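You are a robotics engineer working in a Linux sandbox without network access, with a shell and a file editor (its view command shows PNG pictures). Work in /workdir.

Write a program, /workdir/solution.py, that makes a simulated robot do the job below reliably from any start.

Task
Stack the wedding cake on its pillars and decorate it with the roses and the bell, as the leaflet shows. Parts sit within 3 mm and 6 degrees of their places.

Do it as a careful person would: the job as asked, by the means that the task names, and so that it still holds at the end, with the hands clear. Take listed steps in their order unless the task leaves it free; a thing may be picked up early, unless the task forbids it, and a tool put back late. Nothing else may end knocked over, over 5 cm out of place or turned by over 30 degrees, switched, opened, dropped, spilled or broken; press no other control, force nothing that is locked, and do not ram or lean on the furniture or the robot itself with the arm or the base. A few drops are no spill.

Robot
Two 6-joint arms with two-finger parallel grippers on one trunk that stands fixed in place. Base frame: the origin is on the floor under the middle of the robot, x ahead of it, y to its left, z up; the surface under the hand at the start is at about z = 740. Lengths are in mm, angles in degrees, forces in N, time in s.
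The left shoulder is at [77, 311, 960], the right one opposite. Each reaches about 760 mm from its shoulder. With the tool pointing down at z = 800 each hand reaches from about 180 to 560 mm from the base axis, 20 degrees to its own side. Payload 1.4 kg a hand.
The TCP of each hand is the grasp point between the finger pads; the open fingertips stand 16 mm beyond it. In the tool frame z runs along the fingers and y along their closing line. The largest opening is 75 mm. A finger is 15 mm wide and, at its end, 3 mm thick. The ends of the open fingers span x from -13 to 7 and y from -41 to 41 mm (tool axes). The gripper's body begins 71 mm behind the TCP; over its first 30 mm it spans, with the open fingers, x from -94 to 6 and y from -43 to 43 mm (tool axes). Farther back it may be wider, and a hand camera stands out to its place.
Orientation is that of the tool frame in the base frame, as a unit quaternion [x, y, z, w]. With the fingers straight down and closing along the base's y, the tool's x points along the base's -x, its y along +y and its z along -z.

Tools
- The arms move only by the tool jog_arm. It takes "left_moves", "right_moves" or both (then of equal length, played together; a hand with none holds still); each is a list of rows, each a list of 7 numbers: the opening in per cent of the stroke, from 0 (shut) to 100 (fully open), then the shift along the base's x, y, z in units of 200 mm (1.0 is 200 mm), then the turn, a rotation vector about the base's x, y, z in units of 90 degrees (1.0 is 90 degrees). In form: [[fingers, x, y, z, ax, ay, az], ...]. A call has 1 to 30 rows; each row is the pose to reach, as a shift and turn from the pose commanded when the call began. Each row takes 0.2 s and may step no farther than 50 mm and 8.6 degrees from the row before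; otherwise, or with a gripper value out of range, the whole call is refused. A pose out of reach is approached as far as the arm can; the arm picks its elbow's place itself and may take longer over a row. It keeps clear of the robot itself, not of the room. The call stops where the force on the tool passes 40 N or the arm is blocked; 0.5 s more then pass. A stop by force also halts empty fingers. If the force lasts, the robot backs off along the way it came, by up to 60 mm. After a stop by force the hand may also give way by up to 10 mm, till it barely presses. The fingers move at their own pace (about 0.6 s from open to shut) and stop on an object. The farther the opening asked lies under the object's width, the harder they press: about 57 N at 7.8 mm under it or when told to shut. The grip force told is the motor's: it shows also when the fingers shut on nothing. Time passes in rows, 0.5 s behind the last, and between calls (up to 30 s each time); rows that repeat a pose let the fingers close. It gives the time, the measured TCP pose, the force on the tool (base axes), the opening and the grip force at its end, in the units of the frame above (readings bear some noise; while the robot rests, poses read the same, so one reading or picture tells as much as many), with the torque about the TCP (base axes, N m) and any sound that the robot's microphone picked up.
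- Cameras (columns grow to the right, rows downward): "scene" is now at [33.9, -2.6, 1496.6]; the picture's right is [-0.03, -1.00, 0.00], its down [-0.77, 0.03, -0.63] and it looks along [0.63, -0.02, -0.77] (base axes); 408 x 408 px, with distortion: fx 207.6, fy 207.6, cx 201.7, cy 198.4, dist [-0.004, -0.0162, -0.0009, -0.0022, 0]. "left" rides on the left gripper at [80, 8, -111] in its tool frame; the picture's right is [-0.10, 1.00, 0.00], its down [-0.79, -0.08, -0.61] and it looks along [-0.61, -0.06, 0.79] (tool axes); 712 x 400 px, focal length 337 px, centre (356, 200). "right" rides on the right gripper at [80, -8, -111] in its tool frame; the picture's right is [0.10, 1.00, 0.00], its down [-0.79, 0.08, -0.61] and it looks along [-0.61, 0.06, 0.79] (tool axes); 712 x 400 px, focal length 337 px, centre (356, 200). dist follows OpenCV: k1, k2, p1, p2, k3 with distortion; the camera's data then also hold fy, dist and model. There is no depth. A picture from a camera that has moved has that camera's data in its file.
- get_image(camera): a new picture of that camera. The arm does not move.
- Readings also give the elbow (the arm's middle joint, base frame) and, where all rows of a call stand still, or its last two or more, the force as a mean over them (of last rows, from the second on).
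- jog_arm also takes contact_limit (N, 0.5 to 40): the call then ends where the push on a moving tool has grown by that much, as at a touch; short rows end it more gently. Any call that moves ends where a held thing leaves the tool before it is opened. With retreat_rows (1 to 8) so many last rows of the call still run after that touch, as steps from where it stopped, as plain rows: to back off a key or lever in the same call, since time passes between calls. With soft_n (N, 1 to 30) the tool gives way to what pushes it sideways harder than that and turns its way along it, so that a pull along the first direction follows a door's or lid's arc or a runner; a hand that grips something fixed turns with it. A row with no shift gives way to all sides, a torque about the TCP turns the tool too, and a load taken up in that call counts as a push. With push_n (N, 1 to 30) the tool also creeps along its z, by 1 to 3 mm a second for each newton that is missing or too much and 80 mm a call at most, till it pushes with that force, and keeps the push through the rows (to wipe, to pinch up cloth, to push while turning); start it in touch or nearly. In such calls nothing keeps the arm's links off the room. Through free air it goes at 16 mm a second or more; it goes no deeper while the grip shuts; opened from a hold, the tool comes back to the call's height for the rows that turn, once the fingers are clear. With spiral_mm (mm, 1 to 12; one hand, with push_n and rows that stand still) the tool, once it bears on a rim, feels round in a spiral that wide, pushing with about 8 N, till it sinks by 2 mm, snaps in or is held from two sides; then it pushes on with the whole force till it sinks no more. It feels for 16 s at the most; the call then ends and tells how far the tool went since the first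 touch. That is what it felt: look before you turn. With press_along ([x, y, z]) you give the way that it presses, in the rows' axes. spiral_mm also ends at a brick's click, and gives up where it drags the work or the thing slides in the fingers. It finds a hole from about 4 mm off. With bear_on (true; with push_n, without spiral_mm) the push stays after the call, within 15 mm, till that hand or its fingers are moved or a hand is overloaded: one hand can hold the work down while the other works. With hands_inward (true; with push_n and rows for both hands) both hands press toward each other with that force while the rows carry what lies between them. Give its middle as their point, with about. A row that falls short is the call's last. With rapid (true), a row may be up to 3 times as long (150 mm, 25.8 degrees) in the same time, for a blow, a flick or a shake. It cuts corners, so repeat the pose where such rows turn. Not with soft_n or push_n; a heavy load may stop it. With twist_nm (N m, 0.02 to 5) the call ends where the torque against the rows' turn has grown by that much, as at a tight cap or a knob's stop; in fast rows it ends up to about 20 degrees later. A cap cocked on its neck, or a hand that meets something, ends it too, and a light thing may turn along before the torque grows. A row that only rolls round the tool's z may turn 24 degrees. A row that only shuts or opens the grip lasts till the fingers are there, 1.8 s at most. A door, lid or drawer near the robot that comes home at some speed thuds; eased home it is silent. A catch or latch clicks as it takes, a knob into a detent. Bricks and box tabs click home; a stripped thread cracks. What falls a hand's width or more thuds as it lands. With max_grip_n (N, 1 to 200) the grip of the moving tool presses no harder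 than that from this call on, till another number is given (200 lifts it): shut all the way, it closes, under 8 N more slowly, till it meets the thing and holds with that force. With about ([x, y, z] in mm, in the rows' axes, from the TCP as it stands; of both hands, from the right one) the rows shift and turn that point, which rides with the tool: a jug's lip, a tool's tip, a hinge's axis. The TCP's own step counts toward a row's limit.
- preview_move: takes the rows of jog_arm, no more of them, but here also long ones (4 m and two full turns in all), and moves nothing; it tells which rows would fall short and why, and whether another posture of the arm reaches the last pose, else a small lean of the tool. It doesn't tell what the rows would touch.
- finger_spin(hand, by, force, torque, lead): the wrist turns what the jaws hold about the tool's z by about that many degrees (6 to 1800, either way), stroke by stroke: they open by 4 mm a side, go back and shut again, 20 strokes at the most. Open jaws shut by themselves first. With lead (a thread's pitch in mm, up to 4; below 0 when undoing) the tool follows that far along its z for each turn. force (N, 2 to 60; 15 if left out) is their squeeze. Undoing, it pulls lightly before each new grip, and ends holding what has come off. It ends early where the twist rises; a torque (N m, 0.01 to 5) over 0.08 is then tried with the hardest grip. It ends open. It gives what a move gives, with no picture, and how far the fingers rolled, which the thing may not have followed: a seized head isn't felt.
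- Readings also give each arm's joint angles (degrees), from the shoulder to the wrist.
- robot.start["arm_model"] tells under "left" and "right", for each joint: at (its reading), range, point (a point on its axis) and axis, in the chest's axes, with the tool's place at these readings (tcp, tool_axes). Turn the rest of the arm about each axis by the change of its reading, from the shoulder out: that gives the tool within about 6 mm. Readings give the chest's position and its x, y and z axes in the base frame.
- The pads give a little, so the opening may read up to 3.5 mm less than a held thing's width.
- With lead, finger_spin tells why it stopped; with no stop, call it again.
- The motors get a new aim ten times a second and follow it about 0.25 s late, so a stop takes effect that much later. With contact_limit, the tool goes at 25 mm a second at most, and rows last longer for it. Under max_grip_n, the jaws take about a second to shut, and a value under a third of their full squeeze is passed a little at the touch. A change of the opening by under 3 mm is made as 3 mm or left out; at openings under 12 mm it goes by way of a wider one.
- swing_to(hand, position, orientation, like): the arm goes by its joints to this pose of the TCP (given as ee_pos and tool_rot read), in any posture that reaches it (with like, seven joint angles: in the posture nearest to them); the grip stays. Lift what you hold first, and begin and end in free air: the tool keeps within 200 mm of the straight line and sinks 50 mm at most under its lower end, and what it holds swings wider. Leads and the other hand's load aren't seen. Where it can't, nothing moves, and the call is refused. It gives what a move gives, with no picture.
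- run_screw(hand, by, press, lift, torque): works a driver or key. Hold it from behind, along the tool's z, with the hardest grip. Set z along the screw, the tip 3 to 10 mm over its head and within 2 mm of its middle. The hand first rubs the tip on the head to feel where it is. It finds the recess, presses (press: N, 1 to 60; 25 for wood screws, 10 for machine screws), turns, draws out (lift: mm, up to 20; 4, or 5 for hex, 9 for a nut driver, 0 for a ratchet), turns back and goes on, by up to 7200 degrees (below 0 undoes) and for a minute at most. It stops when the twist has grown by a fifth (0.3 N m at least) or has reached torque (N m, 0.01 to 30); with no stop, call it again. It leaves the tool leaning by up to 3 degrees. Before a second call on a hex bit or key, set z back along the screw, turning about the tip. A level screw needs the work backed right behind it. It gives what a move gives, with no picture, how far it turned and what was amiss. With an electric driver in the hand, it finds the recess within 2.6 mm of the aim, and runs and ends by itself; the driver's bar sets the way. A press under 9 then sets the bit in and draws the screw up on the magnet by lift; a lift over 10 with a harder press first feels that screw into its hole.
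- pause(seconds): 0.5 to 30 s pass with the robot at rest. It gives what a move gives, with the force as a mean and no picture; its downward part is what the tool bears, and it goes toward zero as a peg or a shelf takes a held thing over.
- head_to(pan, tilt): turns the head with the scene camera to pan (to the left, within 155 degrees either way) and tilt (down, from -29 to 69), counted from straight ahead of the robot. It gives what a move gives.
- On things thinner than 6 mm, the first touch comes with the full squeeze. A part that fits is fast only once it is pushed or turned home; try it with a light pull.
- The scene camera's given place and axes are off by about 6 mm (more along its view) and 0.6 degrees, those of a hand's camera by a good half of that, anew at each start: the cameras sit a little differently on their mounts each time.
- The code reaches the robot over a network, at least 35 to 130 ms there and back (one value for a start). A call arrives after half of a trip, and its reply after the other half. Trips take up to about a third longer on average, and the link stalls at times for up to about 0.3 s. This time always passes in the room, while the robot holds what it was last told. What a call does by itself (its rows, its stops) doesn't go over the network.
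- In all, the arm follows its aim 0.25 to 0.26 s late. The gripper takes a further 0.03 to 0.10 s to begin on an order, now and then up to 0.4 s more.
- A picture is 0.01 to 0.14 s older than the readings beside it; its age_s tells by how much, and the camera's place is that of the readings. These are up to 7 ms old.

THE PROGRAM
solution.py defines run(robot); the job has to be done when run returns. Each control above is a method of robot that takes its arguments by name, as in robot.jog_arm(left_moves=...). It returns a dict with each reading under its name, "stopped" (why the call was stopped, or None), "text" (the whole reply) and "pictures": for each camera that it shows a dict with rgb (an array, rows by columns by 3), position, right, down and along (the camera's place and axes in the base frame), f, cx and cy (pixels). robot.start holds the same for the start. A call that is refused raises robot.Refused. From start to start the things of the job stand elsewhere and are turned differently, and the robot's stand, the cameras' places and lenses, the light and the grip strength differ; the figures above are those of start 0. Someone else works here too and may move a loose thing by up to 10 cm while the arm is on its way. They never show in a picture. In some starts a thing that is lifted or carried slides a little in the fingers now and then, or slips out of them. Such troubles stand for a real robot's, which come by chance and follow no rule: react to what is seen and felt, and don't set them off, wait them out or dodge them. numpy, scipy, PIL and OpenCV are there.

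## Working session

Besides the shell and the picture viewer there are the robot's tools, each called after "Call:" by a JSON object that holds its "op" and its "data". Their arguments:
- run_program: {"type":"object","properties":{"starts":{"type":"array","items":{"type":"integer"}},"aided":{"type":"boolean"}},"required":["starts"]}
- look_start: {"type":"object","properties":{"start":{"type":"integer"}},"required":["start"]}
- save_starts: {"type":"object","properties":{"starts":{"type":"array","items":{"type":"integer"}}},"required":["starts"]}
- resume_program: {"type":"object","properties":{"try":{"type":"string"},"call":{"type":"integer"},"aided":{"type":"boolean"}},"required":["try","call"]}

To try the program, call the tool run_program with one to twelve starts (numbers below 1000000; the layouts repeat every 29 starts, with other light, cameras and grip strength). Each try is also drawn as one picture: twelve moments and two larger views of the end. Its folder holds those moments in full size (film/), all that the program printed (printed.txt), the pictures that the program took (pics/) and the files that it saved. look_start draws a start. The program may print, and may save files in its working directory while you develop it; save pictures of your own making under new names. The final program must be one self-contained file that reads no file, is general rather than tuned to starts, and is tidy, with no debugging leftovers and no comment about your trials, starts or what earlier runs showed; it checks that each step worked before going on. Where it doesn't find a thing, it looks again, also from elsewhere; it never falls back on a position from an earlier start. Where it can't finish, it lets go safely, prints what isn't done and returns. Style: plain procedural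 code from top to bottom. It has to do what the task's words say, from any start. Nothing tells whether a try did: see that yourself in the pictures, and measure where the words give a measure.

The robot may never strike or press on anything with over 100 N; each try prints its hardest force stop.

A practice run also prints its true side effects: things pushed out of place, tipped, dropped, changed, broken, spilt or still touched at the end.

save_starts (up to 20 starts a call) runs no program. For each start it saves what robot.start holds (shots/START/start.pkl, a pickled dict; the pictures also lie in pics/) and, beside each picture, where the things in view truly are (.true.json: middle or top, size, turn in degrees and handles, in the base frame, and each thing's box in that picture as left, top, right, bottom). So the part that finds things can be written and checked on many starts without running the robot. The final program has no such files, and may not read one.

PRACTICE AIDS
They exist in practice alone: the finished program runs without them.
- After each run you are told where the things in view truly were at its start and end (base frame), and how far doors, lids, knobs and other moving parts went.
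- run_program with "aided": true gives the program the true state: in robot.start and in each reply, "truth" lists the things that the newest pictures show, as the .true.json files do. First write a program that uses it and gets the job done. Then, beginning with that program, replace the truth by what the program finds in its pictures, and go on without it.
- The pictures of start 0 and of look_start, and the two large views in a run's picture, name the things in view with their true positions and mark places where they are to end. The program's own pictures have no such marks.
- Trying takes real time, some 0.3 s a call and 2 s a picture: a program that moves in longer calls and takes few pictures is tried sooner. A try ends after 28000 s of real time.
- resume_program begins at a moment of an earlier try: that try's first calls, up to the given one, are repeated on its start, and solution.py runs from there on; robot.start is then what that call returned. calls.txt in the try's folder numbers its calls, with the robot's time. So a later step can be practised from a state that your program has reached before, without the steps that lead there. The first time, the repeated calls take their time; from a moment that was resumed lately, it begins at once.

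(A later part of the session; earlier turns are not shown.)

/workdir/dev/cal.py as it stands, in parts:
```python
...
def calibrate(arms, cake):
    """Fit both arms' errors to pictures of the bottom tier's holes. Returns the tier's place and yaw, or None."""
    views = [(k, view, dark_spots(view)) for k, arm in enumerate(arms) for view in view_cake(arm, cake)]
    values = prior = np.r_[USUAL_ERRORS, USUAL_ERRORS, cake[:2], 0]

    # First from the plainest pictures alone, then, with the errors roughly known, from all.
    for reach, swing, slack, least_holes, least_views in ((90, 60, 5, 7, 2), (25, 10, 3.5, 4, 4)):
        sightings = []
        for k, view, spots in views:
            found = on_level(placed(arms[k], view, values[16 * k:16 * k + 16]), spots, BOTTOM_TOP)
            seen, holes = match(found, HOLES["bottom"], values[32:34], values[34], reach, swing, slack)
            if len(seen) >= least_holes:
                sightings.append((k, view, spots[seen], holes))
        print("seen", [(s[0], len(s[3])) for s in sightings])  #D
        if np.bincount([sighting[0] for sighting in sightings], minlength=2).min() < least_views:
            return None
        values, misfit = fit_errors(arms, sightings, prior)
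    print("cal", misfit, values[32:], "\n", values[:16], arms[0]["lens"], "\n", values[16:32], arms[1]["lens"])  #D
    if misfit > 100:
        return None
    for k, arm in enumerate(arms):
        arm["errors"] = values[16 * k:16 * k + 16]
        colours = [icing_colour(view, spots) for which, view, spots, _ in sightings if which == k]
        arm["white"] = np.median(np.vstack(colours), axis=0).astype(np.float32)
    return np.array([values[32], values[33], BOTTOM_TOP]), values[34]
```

```bash
cd /workdir; sed -i 's/if misfit > 100:/if misfit > 200:/' dev/cal.py; cut -c1-170 runs/052_start68/dbg.txt | head -330
```

```text
TEXT 2 
  tiers ['bottom'] (0.5712525844573975, array([464.52, -34.56, 740.  ]))
  tiers ['middle'] (0.8032499551773071, array([337.45, 217.48, 740.  ]))
  tiers ['top'] (0.7334203124046326, array([ 390.33, -247.32,  740.  ]))
head {'bottom': array([464.52, -34.56]), 'middle': array([337.45, 217.48]), 'top': array([ 390.33, -247.32])}
cal [(0, 9), (0, 6), (0, 9), (0, 8), (0, 9), (1, 8), (1, 6), (1, 9), (1, 9), (1, 9)] 25.59685267587826 [455.11 -33.22   2.09] 
 [-1.65  0.19 -0.33  2.76 -3.14  0.92 -0.    0.08 -0.01  0.41  0.46  0.4   0.11 -0.4   0.05  0.39] [  76.76   -5.78 -102.36] 
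 [ 0.25 -0.14 -0.09  2.9   2.58  0.34 -0.    0.06 -0.    0.39  0.51  0.4   0.12 -0.25  0.03 -0.19] [  83.83   11.35 -112.43]
  tiers ['bottom'] (0.5681145191192627, array([464.65, -34.66, 740.  ]))
MARK prepared 30
  tiers ['bottom'] (0.5724834203720093, array([464.52, -34.56, 740.  ]))
  tiers ['middle'] (0.8014837503433228, array([337.45, 217.48, 740.  ]))
  tiers ['top'] (0.7231264114379883, array([ 390.43, -247.71,  740.  ]))
survey {'bottom': array([464.52, -34.56]), 'middle': array([337.45, 217.48]), 'top': array([ 390.43, -247.71])}
  stock short pillar 0.83 [504. 244. 790.]
  stock short pillar 0.80 [530. 199. 790.]
  stock tall pillar 0.69 [525. 316. 790.]
  stock short pillar 0.68 [555. 154. 790.]
  stock tall pillar 0.66 [551. 271. 790.]
  stock tall pillar 0.57 [602. 181. 790.]
  stock tall pillar 0.54 [576. 226. 790.]
  stock tall pillar 0.46 [465. 286. 790.]
  seats [array([503., 244., 792.]), array([528., 200., 792.])]
plan tall pillar 1 room 2.5 hold 41 pitch 33 [-12]
  stand 0.34 [597.12 183.54 791.96]
  stand 0.33 [596.73 182.53 791.96]
  took 17.8 [19.24  0.   30.74]
  held 0.24 [17.81  1.56 35.14] [-32.16  -1.69 -47.4 ] (0.93, array([ 1.56, -4.56])) holes [1, 8, 9] [489.28 -64.   816.13] 17.8
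  held 0.24 [17.02  1.35 37.51] [-32.74  -2.07 -46.98] (0.86, array([ 1.06, -2.56])) holes [1, 9] [489.41 -63.94 816.21] 17.8
  start [-2.65 -1.4   2.59] touch [ -0.72   0.13 -14.27]
  rest [-0.86 -0.17  2.16]
  check 0.34 [ 0.72 -0.24  0.  ] False
plan tall pillar 0 room 2.5 hold 41 pitch 27 [-8]
  stand 0.44 [572.01 227.34 791.96]
  stand 0.51 [572.19 227.3  791.96]
  took 17.8 [17.05  0.   34.7 ]
  held 0.18 [15.8   0.19 38.04] [-26.28  -0.3  -50.91] (0.96, array([ 0.81, -3.19])) holes [0, 2, 3, 7, 8, 9] [486.83   0.95 816.78] 17.8
  held 0.18 [15.17 -0.12 39.38] [-25.41   0.01 -51.36] (0.84, array([ 0.81, -3.56])) holes [0, 2, 8, 9] [487.18   1.7  815.9 ] 17.8
  start [-2.68 -0.51  3.62] touch [ -1.89  -1.51 -13.23]
  rest [-2.32 -0.02  0.6 ]
  check 0.26 [ 0.79 -0.49  0.  ] False
plan tall pillar 2 room 2.5 hold 41 pitch 27 [-3]
  stand 0.44 [546.12 272.01 791.96]
  stand 0.51 [545.87 272.18 791.96]
  took 18.2 [17.7   0.   35.29]
  held 0.21 [16.93  1.02 37.77] [-26.1   -1.13 -51.  ] (0.98, array([ 0.31, -2.31])) holes [2, 3, 7, 8, 9] [424.34 -67.42 817.34] 18.2
  held 0.20 [16.47  0.88 39.16] [-26.59  -1.36 -50.74] (0.89, array([ 1.19, -1.69])) holes [2, 8, 9] [424.41 -66.76 817.24] 18.2
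  start [-0.89  0.76  2.7 ] touch [ -1.65  -0.15 -12.03]
  rest [-1.63  0.94  1.42]
  check 0.30 [-0.02  0.13  0.  ] False
plan tall pillar 3 room 2.5 hold 41 pitch 15 [2]
  stand 0.52 [520.94 316.87 791.96]
  stand 0.64 [520.94 316.87 791.96]
  took 17.5 [10.46  0.   39.19]
  held 0.10 [10.62 -0.21 40.72] [-15.16   0.08 -55.26] (0.99, array([ 0.44, -1.31])) holes [3, 4, 5, 6, 7, 8] [421.61  -1.98 816.96] 17.5
  held 0.11 [10.25 -0.23 41.27] [-14.6    0.03 -55.41] (0.84, array([ 0.44, -1.56])) holes [3, 4, 6, 7, 8] [421.76  -1.84 816.67] 17.5
  start [-1.81 -0.15  3.09] touch [ -1.58   0.16 -14.8 ]
  rest [-1.54  0.39  1.62]
  check 0.23 [ 0.67 -0.38  0.  ] False
MARK tall 130
  tiers ['bottom'] (0.5612083673477173, array([464.52, -34.79, 740.  ]))
  tiers ['middle'] (0.801094114780426, array([337.45, 217.48, 740.  ]))
  tiers ['top'] (0.7340265512466431, array([ 390.43, -247.71,  740.  ]))
survey {'bottom': array([464.52, -34.79]), 'middle': array([337.45, 217.48]), 'top': array([ 390.43, -247.71])}
  stock red rose 0.85 [ 573. -382.  770.]
  stock pink rose 0.84 [ 548. -266.  770.]
  stock red rose 0.84 [ 490. -278.  770.]
  stock yellow rose 0.83 [ 560. -324.  770.]
  stock bell 0.79 [ 528. -454.  770.]
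  stock yellow rose 0.75 [ 503. -336.  770.]
  stock pink rose 0.73 [ 515. -395.  770.]
  seats [array([ 573., -382.,  770.]), array([ 548., -266.,  770.])]
plan yellow rose 4 room 2.1 hold 17 pitch 21 [-3]
  stand 0.67 [ 557.86 -322.6   769.6 ]
  stand 0.63 [ 557.26 -322.46  769.6 ]
  took 25.5 [ 3.26  0.   16.71]
  held 0.48 [ 3.99  0.3  16.96] [-20.74   0.69 -53.41] (0.57, array([-3.69, -2.44])) holes [4, 5] [439.23  46.04 817.85] 25.5
  held 0.49 [ 3.52  0.06 17.05] [-19.37   1.65 -53.9 ] (0.95, array([-1.06,  2.56])) holes [4, 5] [437.97  45.42 817.08] 25.5
  start [-1.54 -0.09  4.57] touch [ 3.29 -0.37  0.99]
  held 0.61 [ 2.51  0.27 20.27] [-20.57   1.96 -53.44] (0.97, array([-0.31, -1.44])) holes [4, 5] [438.3   45.65 817.28] 25.5
  start [-2.15  0.15  1.85] touch [ -1.61   0.48 -13.8 ]
  rest [-2.27 -1.27  1.42]
  check 0.76 [0.21 1.07 0.  ] False
plan pink rose 5 room 1.5 hold 17 pitch 12 [4]
  stand 0.73 [ 546.52 -264.75  769.6 ]
  stand 0.71 [ 546.21 -264.33  769.6 ]
  took 26.2 [ 2.54  0.   17.02]
  held 0.40 [ 2.06  0.54 19.17] [-12.06   0.3  -56.02] (0.57, array([ 8.31, -8.31])) holes [5, 6, 7] [398.38  26.18 815.38] 26.2
  held 0.33 [ 1.92  0.51 19.22] [-11.5    1.06 -56.12] (0.98, array([-0.69,  1.31])) holes [5, 6] [398.59  26.31 816.55] 26.2
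  start [-0.26 -1.72  4.78] touch [ 0.73 -2.33  0.36]
  held 0.36 [ 0.47  0.51 21.2 ] [-11.33   1.68 -56.14] (0.99, array([-0.44,  0.31])) holes [5, 6] [398.89  26.14 816.66] 25.9
  start [-0.92 -1.03  6.65] touch [ -1.62   0.8  -14.58]
  rest [-0.49 -1.68 -0.51]
  check 0.66 [-1.8   0.39  0.  ] False
plan red rose 6 room 2.3 hold 17 pitch 15 [-9]
  stand 0.68 [ 568.51 -382.11  769.6 ]
  stand 0.60 [ 567.51 -381.64  769.6 ]
  took 25.9 [ 1.15  0.   17.25]
  held 0.41 [-1.03  0.36 20.75] [-14.23   1.1  -55.49] (0.99, array([-1.19,  0.69])) holes [6, 7, 8, 9] [378.45 -12.32 818.62] 25.9
  held 0.38 [-1.11  0.52 20.75] [-14.01   1.64 -55.54] (0.97, array([-0.44,  1.31])) holes [6, 7, 8, 9] [377.54 -12.49 817.19] 25.9
  start [-1.58  0.25  3.2 ] touch [ -2.95  -0.55 -12.76]
  rest [-2.17 -1.63  2.16]
  check 0.78 [-0.07  0.68  0.  ] False
plan red rose 7 room 2.5 hold 17 pitch 6 [3]
  stand 0.65 [ 488.96 -275.82  769.6 ]
  stand 0.62 [ 488.43 -275.24  769.6 ]
  took 25.9 [-0.75 -0.   17.7 ]
  held 0.43 [-1.68  0.22 21.22] [ -6.61   0.72 -56.91] (1.0, array([-0.69, -0.44])) holes [7, 8, 9] [379.4  -57.33 818.03] 25.9
  held 0.38 [-1.67  0.24 21.16] [ -6.98   1.24 -56.86] (0.98, array([-0.31, -0.19])) holes [7, 8, 9] [378.86 -56.82 816.66] 25.9
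  start [-0.88  0.46  3.66] touch [ -1.51  -0.1  -14.41]
  rest [-1.43 -1.59  0.41]
  check 0.74 [-0.12  0.88  0.  ] False
plan pink rose 8 room 2.5 hold 17 pitch 6 [-12]
  stand 0.70 [ 510.83 -394.66  769.6 ]
  stand 0.67 [ 510.52 -394.8   769.6 ]
  took 26.2 [ 0.44 -0.   16.47]
  held 0.59 [-0.26  0.23 20.18] [ -6.14   1.11 -56.96] (0.99, array([-0.81,  0.06])) holes [8, 9] [404.03 -94.36 817.23] 26.2
  held 0.57 [-0.25  0.29 20.2 ] [ -6.1    1.49 -56.95] (0.99, array([-0.19,  0.31])) holes [8, 9] [403.93 -94.89 816.3 ] 26.2
  start [-2.73  0.65  2.  ] touch [ -1.86   0.23 -14.49]
  rest [-1.85 -1.07  4.28]
  check 0.60 [ 0.32 -0.62  0.  ] False
plan yellow rose 9 room 2.5 hold 17 pitch 6 [-5]
  stand 0.67 [ 500.09 -335.02  769.6 ]
  stand 0.65 [ 499.44 -334.84  769.6 ]
  took 25.5 [ 0.11 -0.   15.25]
  held 0.63 [-1.03  0.3  18.69] [ -6.43   0.27 -56.94] (0.97, array([-0.44, -0.56])) holes [9] [ 444.06 -113.27  816.29] 25.5
  held 0.58 [-0.97  0.42 18.69] [ -6.63   0.78 -56.91] (0.98, array([-0.31,  0.19])) holes [9] [ 443.27 -113.34  816.27] 25.5
  start [0.78 0.3  4.5 ] touch [ -1.    -0.27 -13.27]
  rest [-0.63 -0.85  1.57]
  check 0.75 [0.69 1.87 0.  ] False
MARK roses 290
find middle [0, 1, 2, 3] [328.61 219.14 807.35] -13.5
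find middle [0, 1, 2, 3] [328.42 219.   806.85] -13.5
find middle [0, 1, 2, 3] [329.32 221.26 809.24] -13.6
find middle [0, 1, 2, 3] [328.46 220.52 808.7 ] -13.7
cradle (np.float64(9.0), array([-86.,  86.]), np.float64(15.716237201688969), np.float64(10.0))
hover True [array([326.23, 219.8 , 806.05]), array([329.71, 221.44, 810.25])]
  bear [-1.5  0.4 -1.8] [0.6 0.  0.6] gap 8.4 lag [3, 4]
  bear [ 0.7 -0.5  0.3] [ 0.4 -0.1  0.1] gap 8.4 lag [3, 4]
  bear [ 1.8 -1.3  0.1] [ 1.1 -0.  -0.2] gap 2.8 lag [4, 5]
  bear [ 1.2 -1.2  0.3] [0.7 0.1 0.2] gap 1.7 lag [10, 22]
  bear [ 2.8 -0.4 -0.6] [ 1.4 -0.4 -0.3] gap 0.9 lag [14, 42]
  bear [2.3 0.1 1.6] [-1.6 -0.2  0.2] gap 0.9 lag [15, 35]
  bear [ 1.4 -0.6  2.6] [ 0.1 -0.2 -0.8] gap -0.2 lag [25, 16]
  rings 0.063 [2.02 0.54 0.04 0.15] [0.057, 0.076, 0.054, 0.063]
  rings 0.104 [-0.73  2.59 -1.8   0.64] [0.117, 0.084, 0.123, 0.09]
  bear [-1.2  0.1 -0.1] [-0.8 -0.1  0.3] gap 1.7 lag [22, 19]
  bear [-1.3  0.1 -1.6] [0.6 0.4 0.4] gap 1.6 lag [24, 17]
  bear [ 0.1 -0.1  0. ] [-1.1 -0.3  0.5] gap 1.3 lag [25, 17]
  bear [-0.5  0.2  0.3] [ 0.7  0.4 -0.3] gap 0.8 lag [23, 17]
  bear [-0.2  0.3  2. ] [ 0.4  0.2 -0.2] gap 0.8 lag [23, 17]
  bear [-0.3 -0.2  1.1] [ 0.6  0.3 -0.3] gap 0.6 lag [10, 14]
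  bear [-1.1  0.1 -0.4] [ 1.1  0.6 -0. ] gap 1.7 lag [3, 4]
  bear [-1.7 -0.1 -2. ] [ 0.3  0.5 -0.1] gap 10.9 lag [3, 2]
  bear [-2.4 -0.  -2.3] [ 0.8  0.8 -0.8] gap 13.5 lag [5, 5]
find middle [0, 1, 2, 3] [459.15 -34.83 921.56] 1.8
find middle [0, 1, 2, 3] [457.31 -33.36 921.21] 1.8
middle on [  3.     0.74 104.93] -0.23724090568555667
MARK middle 328
plan short pillar 1 room 2.5 hold 22 pitch 39 [-16]
  stand 0.33 [550.69 155.74 791.96]
  stand 0.31 [549.92 155.63 791.96]
  took 18.2 [11.8  -0.   16.14]
  held 0.29 [11.56  0.67 18.79] [-36.    -0.07 -44.58] (0.96, array([-0.94, -2.44])) holes [0, 1, 2, 3] [478.59 -52.78 921.33] 18.2
  held 0.28 [10.42  0.22 20.62] [-34.85  -0.64 -45.48] (0.84, array([-0.56, -2.69])) holes [0, 1, 2] [478.84 -52.76 920.8 ] 18.2
  start [-1.53 -0.1   4.88] touch [ -1.89  -0.28 -15.59]
  rest [-1.64  0.47  1.39]
  check 0.18 [ 0.69 -0.6   0.  ] False
plan short pillar 0 room 2.5 hold 22 pitch 33 [-12]
  stand 0.51 [525.29 199.83 791.96]
  stand 0.51 [525.16 199.81 791.96]
  took 18.2 [ 8.83 -0.   18.16]
  held 0.26 [ 8.63  0.39 19.91] [-30.81  -0.56 -48.31] (0.96, array([ 1.69, -1.56])) holes [0, 2, 3] [477.22 -10.95 920.98] 18.2
  held 0.26 [ 7.87  0.35 20.99] [-30.05   0.68 -48.79] (0.85, array([ 1.44, -2.19])) holes [0, 2, 3] [477.66 -10.16 920.96] 18.2
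  start [-1.16  0.06  4.35] touch [ -1.87   0.29 -15.47]
  rest [-1.97  0.39  0.89]
  check 0.27 [ 0.53 -0.66  0.  ] False
plan short pillar 2 room 2.5 hold 22 pitch 33 [-7]
  stand 0.51 [500.06 244.51 791.96]
  stand 0.50 [499.3  244.63 791.96]
  took 18.2 [11.92 -0.   18.27]
  held 0.27 [12.26  0.31 19.46] [-31.58  -0.69 -47.8 ] (0.96, array([ 0.44, -1.69])) holes [2, 3] [436.76 -55.04 921.34] 18.2
  held 0.28 [11.77  0.06 20.35] [-30.97  -0.53 -48.2 ] (0.77, array([ 1.31, -1.44])) holes [2] [437.05 -54.4  921.33] 18.2
  start [-0.88  0.54  5.13] touch [ -2.65  -0.32 -15.41]
  rest [-2.29  1.22  1.13]
  check 0.30 [-0.18 -0.31  0.  ] False
  tiers ['bottom', 'middle'] (0.540276050567627, array([466.26, -34.93, 740.  ]))
  tiers ['top'] (0.8106278777122498, array([ 390.57, -247.58,  740.  ]))
survey {'bottom': array([466.26, -34.93]), 'top': array([ 390.57, -247.58])}
  stock tall pillar 0.45 [464. 286. 790.]
  seats [array([464., 286., 790.])]
  tiers ['bottom', 'middle'] (0.5378813743591309, array([466.53, -35.17, 740.  ]))
  tiers ['top'] (0.813115119934082, array([ 390.67, -247.75,  740.  ]))
survey {'bottom': array([466.53, -35.17]), 'top': array([ 390.67, -247.75])}
  stock tall pillar 0.46 [464. 286. 790.]
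  seats [array([464., 286., 790.])]
  tiers ['bottom', 'middle'] (0.5345808267593384, array([466.53, -35.17, 740.  ]))
  tiers ['top'] (0.8102210760116577, array([ 390.57, -247.58,  740.  ]))
survey {'bottom': array([466.53, -35.17]), 'top': array([ 390.57, -247.58])}
  stock tall pillar 0.46 [465. 286. 790.]
  seats [array([465., 286., 790.])]
  tiers ['bottom', 'middle'] (0.5341589450836182, array([466.53, -35.17, 740.  ]))
  tiers ['top'] (0.8103625178337097, array([ 390.57, -247.58,  740.  ]))
survey {'bottom': array([466.53, -35.17]), 'top': array([ 390.57, -247.58])}
  stock short pillar 0.79 [478. 290. 790.]
  seats [array([478., 290., 790.])]
plan short pillar 3 room 2.5 hold 22 pitch 27 [-1]
  stand 0.56 [477.45 288.91 790.  ]
  stand 0.69 [476.63 289.37 790.  ]
  took 17.5 [ 7.83 -0.   18.6 ]
  held 0.23 [ 8.53 -0.25 18.27] [-27.15  -0.32 -50.46] (0.96, array([ 1.56, -1.44])) holes [3] [435.1  -12.04 921.31] 17.5
  held 0.24 [ 8.18 -0.36 18.7 ] [-26.76   0.1  -50.67] (0.68, array([ 1.44, -2.56])) holes [3] [434.76 -12.12 921.31] 17.5
  start [-1.42 -0.41  3.77] touch [ -1.46  -0.71 -14.34]
  rest [-0.88  0.48  1.06]
  check 0.37 [ 1.09 -0.82  0.  ] False
MARK shorts 446
  rings 0.061 [ 2.7  -0.72 -1.4  -0.56] [0.058, 0.057, 0.068, 0.063]
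find middle True [459.36 -33.31 919.9 ] 1.4
  rings 0.080 [-1.32 -0.76  0.99  0.13] [0.072, 0.078, 0.092, 0.079]
find middle True [458.04 -34.07 920.9 ] 1.5
find top [0] [ 378.27 -246.86  796.  ] 0.0
find top [0] [ 377.46 -246.61  795.99] 0.0
top up 40 54.9 0.49 [-0.98  1.44 -1.04] -2.4 [0.99 0.15]
  rings 0.083 [-0.23 -0.77 -0.16 -0.48] [0.087, 0.079, 0.126, 0.041]
  top 0.48 [ 0.06 -0.44  0.75] -0.7 rel [ 24.   -86.69  34.38] 54.9
  rings 0.055 [2.09 1.95 0.   0.43] [0.098, 0.001, 0.008, 0.113]
  top 0.48 [0.19 0.15 0.69] -0.2 rel [-0.92 -2.23 18.19] 54.9
  rings 0.072 [0.93 0.13 0.51 0.46] [0.119, 0.001, 0.077, 0.093]
  top 0.48 [ 0.41  0.43 -0.41] 0.7 rel [1.72 0.19 2.91] 54.9
hole [-4.64 -1.35 73.8 ]
MARK top 475
plan bell 0 room 2.5 hold 19 pitch 33 [-18]
  stand 0.60 [ 523.68 -455.07  769.6 ]
  stand 0.55 [ 523.3  -453.22  769.6 ]
  took 22.0 [ 7.97  0.   25.56]
  held 0.41 [ 8.01 -0.25 30.59] [-32.45  -0.58 -47.23] (0.87, array([ 1.44, -2.56])) holes [0] [458.9  -33.92 995.15] 22.0
  held 0.40 [ 8.09 -0.06 30.52] [-32.65   0.28 -47.09] (0.88, array([-2.56, -0.81])) holes [0] [458.53 -35.09 995.11] 22.0
  start [-0.31  0.45  5.69] touch [ -1.69  -0.01 -14.81]
  rest [-1.23 -1.08  0.71]
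  check 0.63 [ 0.62 -0.    0.  ] False
```

```bash
cd /workdir; cat dev/peg.py
```

```text
# ---------------------------------------------------------------- keeping clear

def hand_points(arm, opening):
    """Balls (x, y, z, radius) in the tool's frame that stand for fingers, gripper and camera."""
    balls = [(x, side * (opening / 2 + thick), z, 0) for z in (15, 5, -5, -20, -35, -52) for side in (1, -1)
             for x in np.linspace(-4.6 - 0.7 * (15.6 - z), 5.6, 4) for thick in (0, 3 + 0.32 * (15.6 - z))]
    balls += [(x, y, z, 0) for x in (-94, -70, -44, -20, 6) for y in (-43, -20, 0, 20, 43) for z in (-71, -101)]
    balls += [(x, y, -72, 0) for x in (-55, -25, 6) for y in (-63, 63)]
    balls += [(-44, 0, z, 35) for z in (-110, -140, -170)] + [(88, 8 * arm["sign"], -120, 24), (45, 0, -130, 10)]
    return np.array(balls, float)


def distance_to(balls, posts):
    """The least distance from balls (x, y, z, radius) to upright posts (x, y, radius, top)."""
    posts = np.array(posts, float)[:, None]
    beside = np.hypot(balls[:, 0] - posts[..., 0], balls[:, 1] - posts[..., 1]) - posts[..., 2]
    above = balls[:, 2] - posts[..., 3]
    outside, inside = np.hypot(np.maximum(beside, 0), np.maximum(above, 0)), np.minimum(np.maximum(beside, above), 0)
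    return (outside + inside - balls[:, 3]).min()


def clearance(arm, q, opening, posts):
    """How far forearm, hand and load keep from the posts and the robot's shoulders at joint angles q."""
    place, rot, axes, points = chain(arm, q)
    place, rot = true_pose(arm, (place, rot), error_terms(arm, q))
    hand = np.vstack([hand_points(arm, opening), arm["load"]])
    balls = np.vstack([np.c_[place + hand[:, :3] @ rot.T, hand[:, 3]], np.r_[points[4] + 15 * axes[4], 42],
                       np.c_[np.linspace(points[3], points[2], 6), [40] * 6]])
    shoulders = np.hypot(np.maximum(balls[:, 0] - 165, 0), np.maximum(np.abs(balls[:, 2] - 827) - 29, 0)) - balls[:, 3]
    return min(distance_to(balls, posts), shoulders.min())


def room(arm, place, rot, opening, posts):
    """The clearance at a true pose, or minus infinity if it is out of reach."""
    goal = to_reading(arm, place, rot, 4.5)
    return -np.inf if goal is None else clearance(arm, goal[2], opening, posts)


def bearing(arm, place):
    return np.degrees(np.arctan2(*(place[:2] - arm["points"][0][:2])[::-1]))


def best_attitude(arm, target, height, pad, pitch, opening, posts, reaches):
    """The best way to hold the pads at a height over a target. Returns the room that it leaves, and the tool's axes.

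    The target has to stay in the camera's sight, and the hand has to get to each (ahead, left, up) of reaches as well.
    """
    best = (-np.inf, None)
    for offset in sorted(range(-120, 121, 12), key=abs):
        heading = bearing(arm, target) + offset
        rot = attitude(heading, pitch)
        place = target + height * UP - pad * rot[:, 2]
        free = room(arm, place, rot, opening, posts)
        farther = place + spin(heading - offset) @ [14, 0, 0]
        if free < -5 or any(to_reading(arm, farther + spin(heading) @ reach, rot, 4.5) is None for reach in reaches):
            continue
        sight = np.c_[np.linspace(target, place + rot @ arm["lens"], 20)[3:], np.zeros(17)]
        free = min(free, distance_to(sight, posts), 8) - abs(offset) / 60
        if free > best[0]:
            best = (free, rot)
        if best[0] >= 8 - abs(offset) / 60:
            break
    return best


def hole_of(tier, k):
    return tier["top"] + spin(tier["yaw"]) @ tier["holes"][k]


def post_of(name, seat):
    return seat[0], seat[1], PARTS[name]["width"] / 2 + 1, seat[2] + lengths_of(PARTS[name])[1]


def posts_of(world, without=None):
    """Everything that stands on the table, but for one tier, as upright posts (x, y, radius, top)."""
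    posts = world["racks"]["left"] + world["racks"]["right"]
    posts += [post_of(name, seat) for name, seat in world["stock"]["left"] + world["stock"]["right"]]
    for name in set(world["tiers"]) - {without}:
        tier = world["tiers"][name]
        plate, cake, height = TIER_SHAPES[name]
        x, y, top = tier["top"]
        posts += [(x, y, cake, top), (x, y, plate, top - height + (7 if name == "bottom" else 16))]
        posts += [post_of(part, hole_of(tier, k)) for k, part in tier["filled"].items()]
    return posts or [(0, 0, 0, 0)]


def park(arm):
    travel(arm, [290, arm["sign"] * 380, 1010], attitude(0, 10))


# ---------------------------------------------------------------- finding tiers and parts with the hands' cameras

def find_holes(view, tier, reach, swing=8):
    """Fit a tier's place and yaw to the empty holes that a picture shows. Returns those holes' numbers."""
    empty = np.array([k for k in range(len(tier["holes"])) if k not in tier["filled"]], int)
    spots = dark_spots(view)
    points = on_level(view, spots, tier["top"][2])
    seen, which = match(points, tier["holes"][empty], tier["top"], tier["yaw"], reach, swing)

    def misfit(x):
        holes = tier["holes"][empty[which]] @ spin(tier["yaw"] + x[3]).T + tier["top"] + x[:3]
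        return np.r_[(project(view, holes) - spots[seen]).ravel() / 0.4, x / [reach, reach, 1.5, swing / 8]]

    if len(seen) < (1 if reach < 25 else min(3, len(tier["holes"]))):
        return []
    x = least_squares(misfit, np.zeros(4)).x
    tier["top"], tier["yaw"] = tier["top"] + x[:3], tier["yaw"] + x[3]
    return empty[which].tolist()


def pillar_rings(view, tier):
    """For each pillar on a tier, points on the near side of its gold rings."""
    return [np.vstack([arc(view, hole_of(tier, k) + height * UP, 9.9, 80, 9) for height in PARTS[name]["rings"]])
            for k, name in tier["filled"].items() if PARTS[name]["rings"]]


def find_pillars(view, tier, spans, hidden=3):
    """Fit a tier's place and yaw, within spans, to its pillars; so many may be hidden. Returns whether they show."""
    marks = np.minimum(marks_of(view, "gold", 2), 0.2)
    score, change = search(view, [(marks, np.vstack(pillar_rings(view, tier)))], tier["top"], spans)
    fitted = dict(tier, top=tier["top"] + change[:3], yaw=tier["yaw"] + change[3])
    missing = sum(sample(view, marks, points) < score / 2 for points in pillar_rings(view, fitted))
    print("  rings %.3f" % score, change, [round(sample(view, marks, points), 3) for points in pillar_rings(view, fitted)])  #D
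    if score < 0.028 or missing > hidden or np.abs(change[:2]).max() > spans[0]:
        return False
    tier.update(fitted)
    return True


def look_at(arm, point, distance, offset=0):
    """A picture of a point from about this distance, taken from a free place turned by offset about it."""
    choices, arm["opening"] = [], 75
    for pitch in range(10, 56, 5):
        rot = attitude(bearing(arm, point) + offset, pitch)
        place = point - rot @ (arm["lens"] + arm["mount_axes"] @ [0, -0.27 * distance, distance])
        place[2] = max(place[2], point[2] + 60 + max(0, distance - 200) / 2)
        free = min(room(arm, place, rot, 75, posts_of(arm["world"])), 15)
        choices.append((free - abs(pitch - distance / 15) / 100, place, rot))
    travel(arm, *max(choices, key=lambda choice: choice[0])[1:])
    return look(arm)


def survey(view, world):
    """Find again, in a picture from the head, tiers that were moved; those on the bottom tier go with it."""
    loose = [name for name in ("middle", "top") if world["tiers"][name]["top"][2] < BOTTOM_TOP + 30]
    stacks = [[name for name in TIER_SHAPES if name not in loose]] + [[name] for name in loose]
    places = find_tiers(view, stacks)
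    print("survey", places)  #D
    for name, tier in world["tiers"].items():
        place = places.get(name if name in loose else "bottom")
        if place is not None and norm(place + world["head error"] - tier["top"][:2]) > 15:
            print("> moved", name, tier["top"], place + world["head error"])  #D
            tier["top"] = np.r_[place + world["head error"], tier["top"][2]]


def find_tier(arm, tier):
    """Look at a tier's top from near by and fit its place and yaw."""
    for offset in (0, 0, 25 * arm["sign"], -25 * arm["sign"]):
        for distance, reach, swing in ((200, 45, 46), (170, 10, 8)):
            view = look_at(arm, tier["top"], distance + tallest(tier), offset)
            seen = find_holes(view, tier, reach, swing)
            if not seen and len(tier["filled"]) > 1:
                seen = find_pillars(view, tier, [reach / 2, reach / 2, 4, swing / 2], hidden=len(tier["filled"]) // 4)
            print("find", tier["name"], seen, tier["top"], round(tier["yaw"], 1))  #D
            if not seen:
                break
        else:
            return
        park(arm)
        survey(head_view(arm["robot"]), arm["world"])
    raise Failed("the %s tier is not to be seen" % tier["name"])


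def find_stock(views, level, middle, along):
    """The parts, each with its seat, that stand in the rack with this level, middle and axes."""
    names = [name for name in PARTS if PARTS[name]["rack"] == level]
    found = [(*find_standing(view, PARTS[name], middle + along @ shift, 16), name)
             for view in views for name in names for shift in np.mgrid[-105:106:30, -45:46:30, :1].reshape(3, -1).T]
    view, stock = views[0], []
    for score, seat, name in sorted(found, key=lambda item: -item[0]):
        centre = project(view, seat + UP * lengths_of(PARTS[name])[1] / 2)
        if score > 0.35 and all(norm(seat - other) > 30 and norm(centre - at) > 22 for _, other, at in stock):
            stock.append((name, seat, centre))
            print("  stock", name, "%.2f" % score, seat.round())  #D
    # The spacing of the rack's holes gives the scale, and with it the true distance from the camera.
    steps = np.abs([(a[1] - b[1]) @ along for a in stock for b in stock if a is not b]).reshape(-1, 3)
    lengths, spacing = np.hypot(steps[:, 0], steps[:, 1])[steps[:, 1] < 25], PARTS[names[0]]["spacing"]
    scale = (lengths @ (spacing * np.round(lengths / spacing)) + 5000) / (lengths @ lengths + 5000)
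    return [(name, view["at"] + (seat - view["at"]) * scale) for name, seat, _ in stock]


def take_stock(arm, level, offset):
    """Look over the rack on the arm's side, from a place turned by offset about it, and list the parts in it."""
    world, side = arm["world"], arm["side"]
    park(arm)
    view = head_view(arm["robot"])
    survey(view, world)
    rack = find_rack(view, arm["sign"])
    if rack is None:
        arm["robot"].head_to(pan=20 * arm["sign"] + offset / 2, tilt=50)
        return
    (x, y), sides, angle = cv2.minAreaRect(rack.astype(np.float32))
    middle, along = np.array([x, y, level]), spin(angle if sides[0] > sides[1] else angle + 90)
    posts = [(*(middle + along @ [u, v, 0])[:2], 33) for u in (-78, -39, 0, 39, 78) for v in (-24, 24)]
    world["racks"][side] = [(*post, level) for post in posts]
    view = look_at(arm, middle, 270, offset)
    set_fingers(arm, 0, rows=4, max_grip_n=200)
    world["stock"][side] = find_stock([view, look(arm)], level, middle, along)
    level = min([seat[2] for _, seat in world["stock"][side]], default=level)
    world["racks"][side] = [(*post, level) for post in posts]
    print("  seats", [seat.round() for _, seat in world["stock"][side]][:2])  #D


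# ---------------------------------------------------------------- planting pillars, roses and the bell

# How far short of a hole's middle, and beside it, the tip is aimed on the way there and in each try that follows.
AIMS = [(1, 0), (1, 0), (1, 0), (2.2, 0), (1, 0.8), (1, -0.8), (0, 0), (2.2, 0.8), (2.2, -0.8)]


def tallest(tier):
    return max([lengths_of(PARTS[name])[1] for name in tier["filled"].values()] + [0])


def hover(arm, tier, pitch):
    """Where a held part's tip waits (ahead, left and up from its hole) so that the camera sees both."""
    high = 14 + max(tallest(tier), 20)
    return np.array([-min(75, high * np.tan(np.radians(pitch + 20))), 20 * arm["sign"], high])


def planting_attitude(arm, part, hold, pitch, tier, k):
    waiting = hover(arm, tier, pitch) + lengths_of(part)[0] * UP
    return best_attitude(dict(arm, load=NO_LOAD), hole_of(tier, k), hold, part["pad"], pitch, part["width"] + 10,
                         posts_of(arm["world"]), [waiting, (waiting[2] + 6) * UP])


def visible_hold(arm, part, pitch):
    """The greatest height at which to grip a part so that its tip stays in the hand's picture."""
    rot, stem = attitude(0, pitch), lengths_of(part)[0]
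    camera = {"at": rot @ (arm["lens"] - part["pad"] * UP), "axes": rot @ arm["mount_axes"],
              "f": 337, "middle": np.array([356, 200])}
    holds = [hold for hold in range(part["hold"], 18, -2) if project(camera, -(hold + stem) * UP)[1] > 31]
    return max(holds, default=min(part["hold"], 19))


def plan_planting(arm, name, seat, tier, k):
    """The height and the pitch at which to grip a part so that it can be planted, and the tool's axes for taking it."""
    part, best = PARTS[name], (-np.inf,)
    stem, top = lengths_of(part)
    others = [post for post in posts_of(arm["world"]) if norm(post[:2] - seat[:2]) > 1]
    reaches = [(0, 0, stem + 16), (0, 0, top + 14), (-40, 0, stem + top + 14)]
    for pitch in range(part["pitch"], 64, 3):
        if best[0] >= 2.5 - pitch / 30:
            break
        hold = visible_hold(arm, part, pitch)
        free, rot = best_attitude(arm, seat, hold, part["pad"], pitch, part["width"] + 22, others, reaches)
        if free > -2.5:
            free = min(free, planting_attitude(arm, part, hold, pitch, tier, k)[0], 2.5)
        if free > -2.5 and free - pitch / 30 > best[0]:
            best = (free - pitch / 30, hold, pitch, rot)
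    if len(best) == 1:
        raise Failed("there is no way to bring the %s to its place" % name)
    print("plan", name, k, "room %.1f hold %d pitch %d" % (best[0] + best[2] / 30, *best[1:3]), [round(np.degrees(np.arctan2(-r[0, 1], r[1, 1]))) for r in best[3:]])  #D
    return best[1:]


def holding(arm, part):
    return abs(arm["width"] - part["width"]) < 6


def release(arm, opening):
    glide(arm, true_pose(arm), learn=0)
    set_fingers(arm, opening, rows=4)
    arm["load"] = NO_LOAD


def take(arm, name, seat, hold, rot):
    """Draw a part out of its rack. Returns its seat and axis in the tool's frame, or None."""
    part = PARTS[name]
    stem, top = lengths_of(part)
    back = -np.cross(rot[:, 1], UP)

    def pose(offset):
        return seat + hold * UP - part["pad"] * rot[:, 2] + offset, rot

    above = (top - hold + 30) * UP
    arm["opening"] = part["width"] + 22
    travel(arm, *pose(above + 25 * UP + 45 * back))
    for offset, reach, least in ((above + 35 * back, 18, 0.15), (above - 12 * UP + 8 * back, 8, 0.27)):
        glide(arm, pose(offset), step=20)
        score, seat = find_standing(look(arm), part, seat, reach)
        print("  stand %.2f" % score, seat)  #D
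        if score < least:
            glide(arm, pose(above + 25 * UP + 45 * back), step=20)
            return None
    glide(arm, pose(above - 16 * UP), pose(0), step=5, learn=0)
    set_fingers(arm, 0, rows=7, max_grip_n=part["force"])
    place, axes = arm["taken at"] = true_pose(arm)
    grip = (axes.T @ (seat - place) * [1, 0, 1], axes.T @ UP)
    if holding(arm, part):
        arm["load"] = np.array([(*(grip[0] + height * grip[1]), radius) for height, radius in part["profile"]])
        glide(arm, (place + (stem + 12) * UP, axes), (place + (stem + top + 12) * UP + 42 * back, axes), learn=0)
    print("  took", arm["width"], grip[0])  #D
    if holding(arm, part):
        return grip
    release(arm, part["width"] + 22)
    glide(arm, pose(above + 25 * UP), step=20)
    return None


def put_back(arm, part):
    """Lower the held part into the rack where it stood, and let go."""
    place, rot = arm["taken at"]
    stem, top = lengths_of(part)
    travel(arm, place + (stem + top + 8) * UP - 42 * np.cross(rot[:, 1], UP), rot)
    for height, step in ((stem + 12, 6), (stem + 8, 1), (stem + 4, 1), (0, 1.5)):
        glide(arm, (place + height * UP, rot), step=step)
    release(arm, part["width"] + 22)
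    glide(arm, (place + (top + 12) * UP, rot))


def plant(arm, part, grip, tier, k, rot):
    """Bring the held part's tip into a hole, lower it and let go. Returns whether it went in."""
    stem, top = lengths_of(part)

    def pose(offset):
        axes = turn(np.cross(rot @ grip[1], UP)) @ rot
        return hole_of(tier, k) + offset - axes @ (grip[0] - stem * grip[1]), axes

    def tip():
        place, axes = true_pose(arm)
        return place + axes @ (grip[0] - stem * grip[1]) - hole_of(tier, k)

    sight = grip[0] - stem * grip[1] - arm["lens"]
    ray = rot @ sight / norm(sight)
    ahead, aside = np.cross(rot[:, 1], UP), rot[:, 1]
    waiting = np.c_[ahead, aside, UP] @ hover(arm, tier, np.degrees(np.arccos(-rot[2, 2])))
    high, low = waiting[2], 0.054 * norm(sight) / norm(ray[:2])
    grip = (grip[0] - sight / norm(sight) * arm["depth"] / ray[2], grip[1])
    travel(arm, *pose(waiting))
    seen = False
    for attempt, (short, beside) in enumerate(AIMS):
        view = look(arm)
        score, grip = find_held(view, part, grip, 3 if part["rings"] and attempt < 2 else 0.3)
        seen_before, seen = seen, find_holes(view, tier, 8) or attempt == 0 and find_holes(view, tier, 20)
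        print("  held %.2f" % score, grip[0], grip[1] * 57.3, view["tipfit"], "holes", seen, hole_of(tier, k), arm["width"])  #D
        if not holding(arm, part) or score < 0.08 or not (seen or seen_before):
            break
        aim = beside * aside - short * ahead
        if attempt == 0:
            glide(arm, pose(aim + high * UP), step=15)
        else:
            for height in np.linspace(low, 4, 4)[1:]:
                glide(arm, pose(aim + height * UP), step=0.7)
            start = tip()  #D
            glide(arm, pose(aim - 5.5 * UP), step=0.7, learn=0)
            if tip()[2] < -2.5:
                glide(arm, pose(tip() * [1, 1, 0] - 14 * UP), step=2, learn=0)
            touch = tip()
            print("  start", start @ np.c_[ahead, aside, UP], "touch", touch @ np.c_[ahead, aside, UP])  #D
            if touch[2] < -8:
                glide(arm, pose(touch * [1, 1, 0] - (stem - 1) * UP), step=4, learn=0)
                print("  rest", tip() + stem * UP)  #D
                release(arm, part["width"] + 10)
                place, axes = true_pose(arm)
                above = np.r_[place[:2], tier["top"][2] + max(high, top + 14) + 16]
                glide(arm, (above, axes), (above + 10 * UP + (waiting @ ahead) * 0.4 * ahead, axes), step=15)
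                return True
            # The tip met the icing: the height of that touch tells how far from the camera it really is.
            deeper = np.clip(touch[2] + 1.5, -3, 3)
            grip = (grip[0] - sight / norm(sight) * deeper / ray[2], grip[1])
            arm["depth"] = np.clip(arm["depth"] + 0.7 * deeper, -4, 4)
            glide(arm, pose(aim + (low + 8) * UP), learn=0)
        glide(arm, pose(aim + low * UP), step=4)
    place, axes = true_pose(arm)
    glide(arm, (place + max(high - tip()[2], 1) * UP, axes), learn=0)
    return False


def fetch(arm, name, tier, k):
    """Take a part from its rack so that it can go into a tier's hole. Returns the grip, and its height and pitch."""
    stock = arm["world"]["stock"]
    for offset in (0, 0, 0, 20, -20):
        if name not in [other for other, _ in stock[arm["side"]]]:
            take_stock(arm, PARTS[name]["rack"], offset)
        seats = [seat for other, seat in stock[arm["side"]] if other == name]
        if seats:
            seat = max(seats, key=lambda seat: norm(seat - arm["points"][0]))
            hold, pitch, rot = plan_planting(arm, name, seat, tier, k)
            grip = take(arm, name, seat, hold, rot)
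            stock[arm["side"]] = [item for item in stock[arm["side"]] if grip and item[1] is not seat]
            if grip:
                return grip, hold, pitch
    raise Failed("no %s could be taken" % name)


def stands(arm, part, tier, k):
    """Whether a part that was let go shows in its hole, or at least hides it."""
    view = look(arm)
    empty = find_holes(view, tier, 8)
    score, seat = find_standing(view, part, hole_of(tier, k), 8)  #D
    print("  check %.2f" % score, seat - hole_of(tier, k), k in empty)  #D
    return k not in empty or find_standing(view, part, hole_of(tier, k), 8)[0] > 0.1


def decorate(arm, helper, name, tier, k):
    """Take a part from its rack and plant it in a tier's hole. The helper looks for the tier if it has gone astray."""
    part = PARTS[name]
    for _ in range(2):
        grip, hold, pitch = fetch(arm, name, tier, k)
        try:
            for _ in range(3):
                rot = planting_attitude(arm, part, hold, pitch, tier, k)[1]
                if rot is None:
                    break
                if plant(arm, part, grip, tier, k, rot) and stands(arm, part, tier, k):
                    tier["filled"][k] = name
                    return
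                if not holding(arm, part):
                    break
                park(arm)
                find_tier(helper, tier)
                park(helper)
        finally:
            if len(arm["load"]) and holding(arm, part):
                put_back(arm, part)
        arm["load"], arm["world"]["stock"][arm["side"]] = NO_LOAD, []
    raise Failed("the %s did not go in" % name)
```

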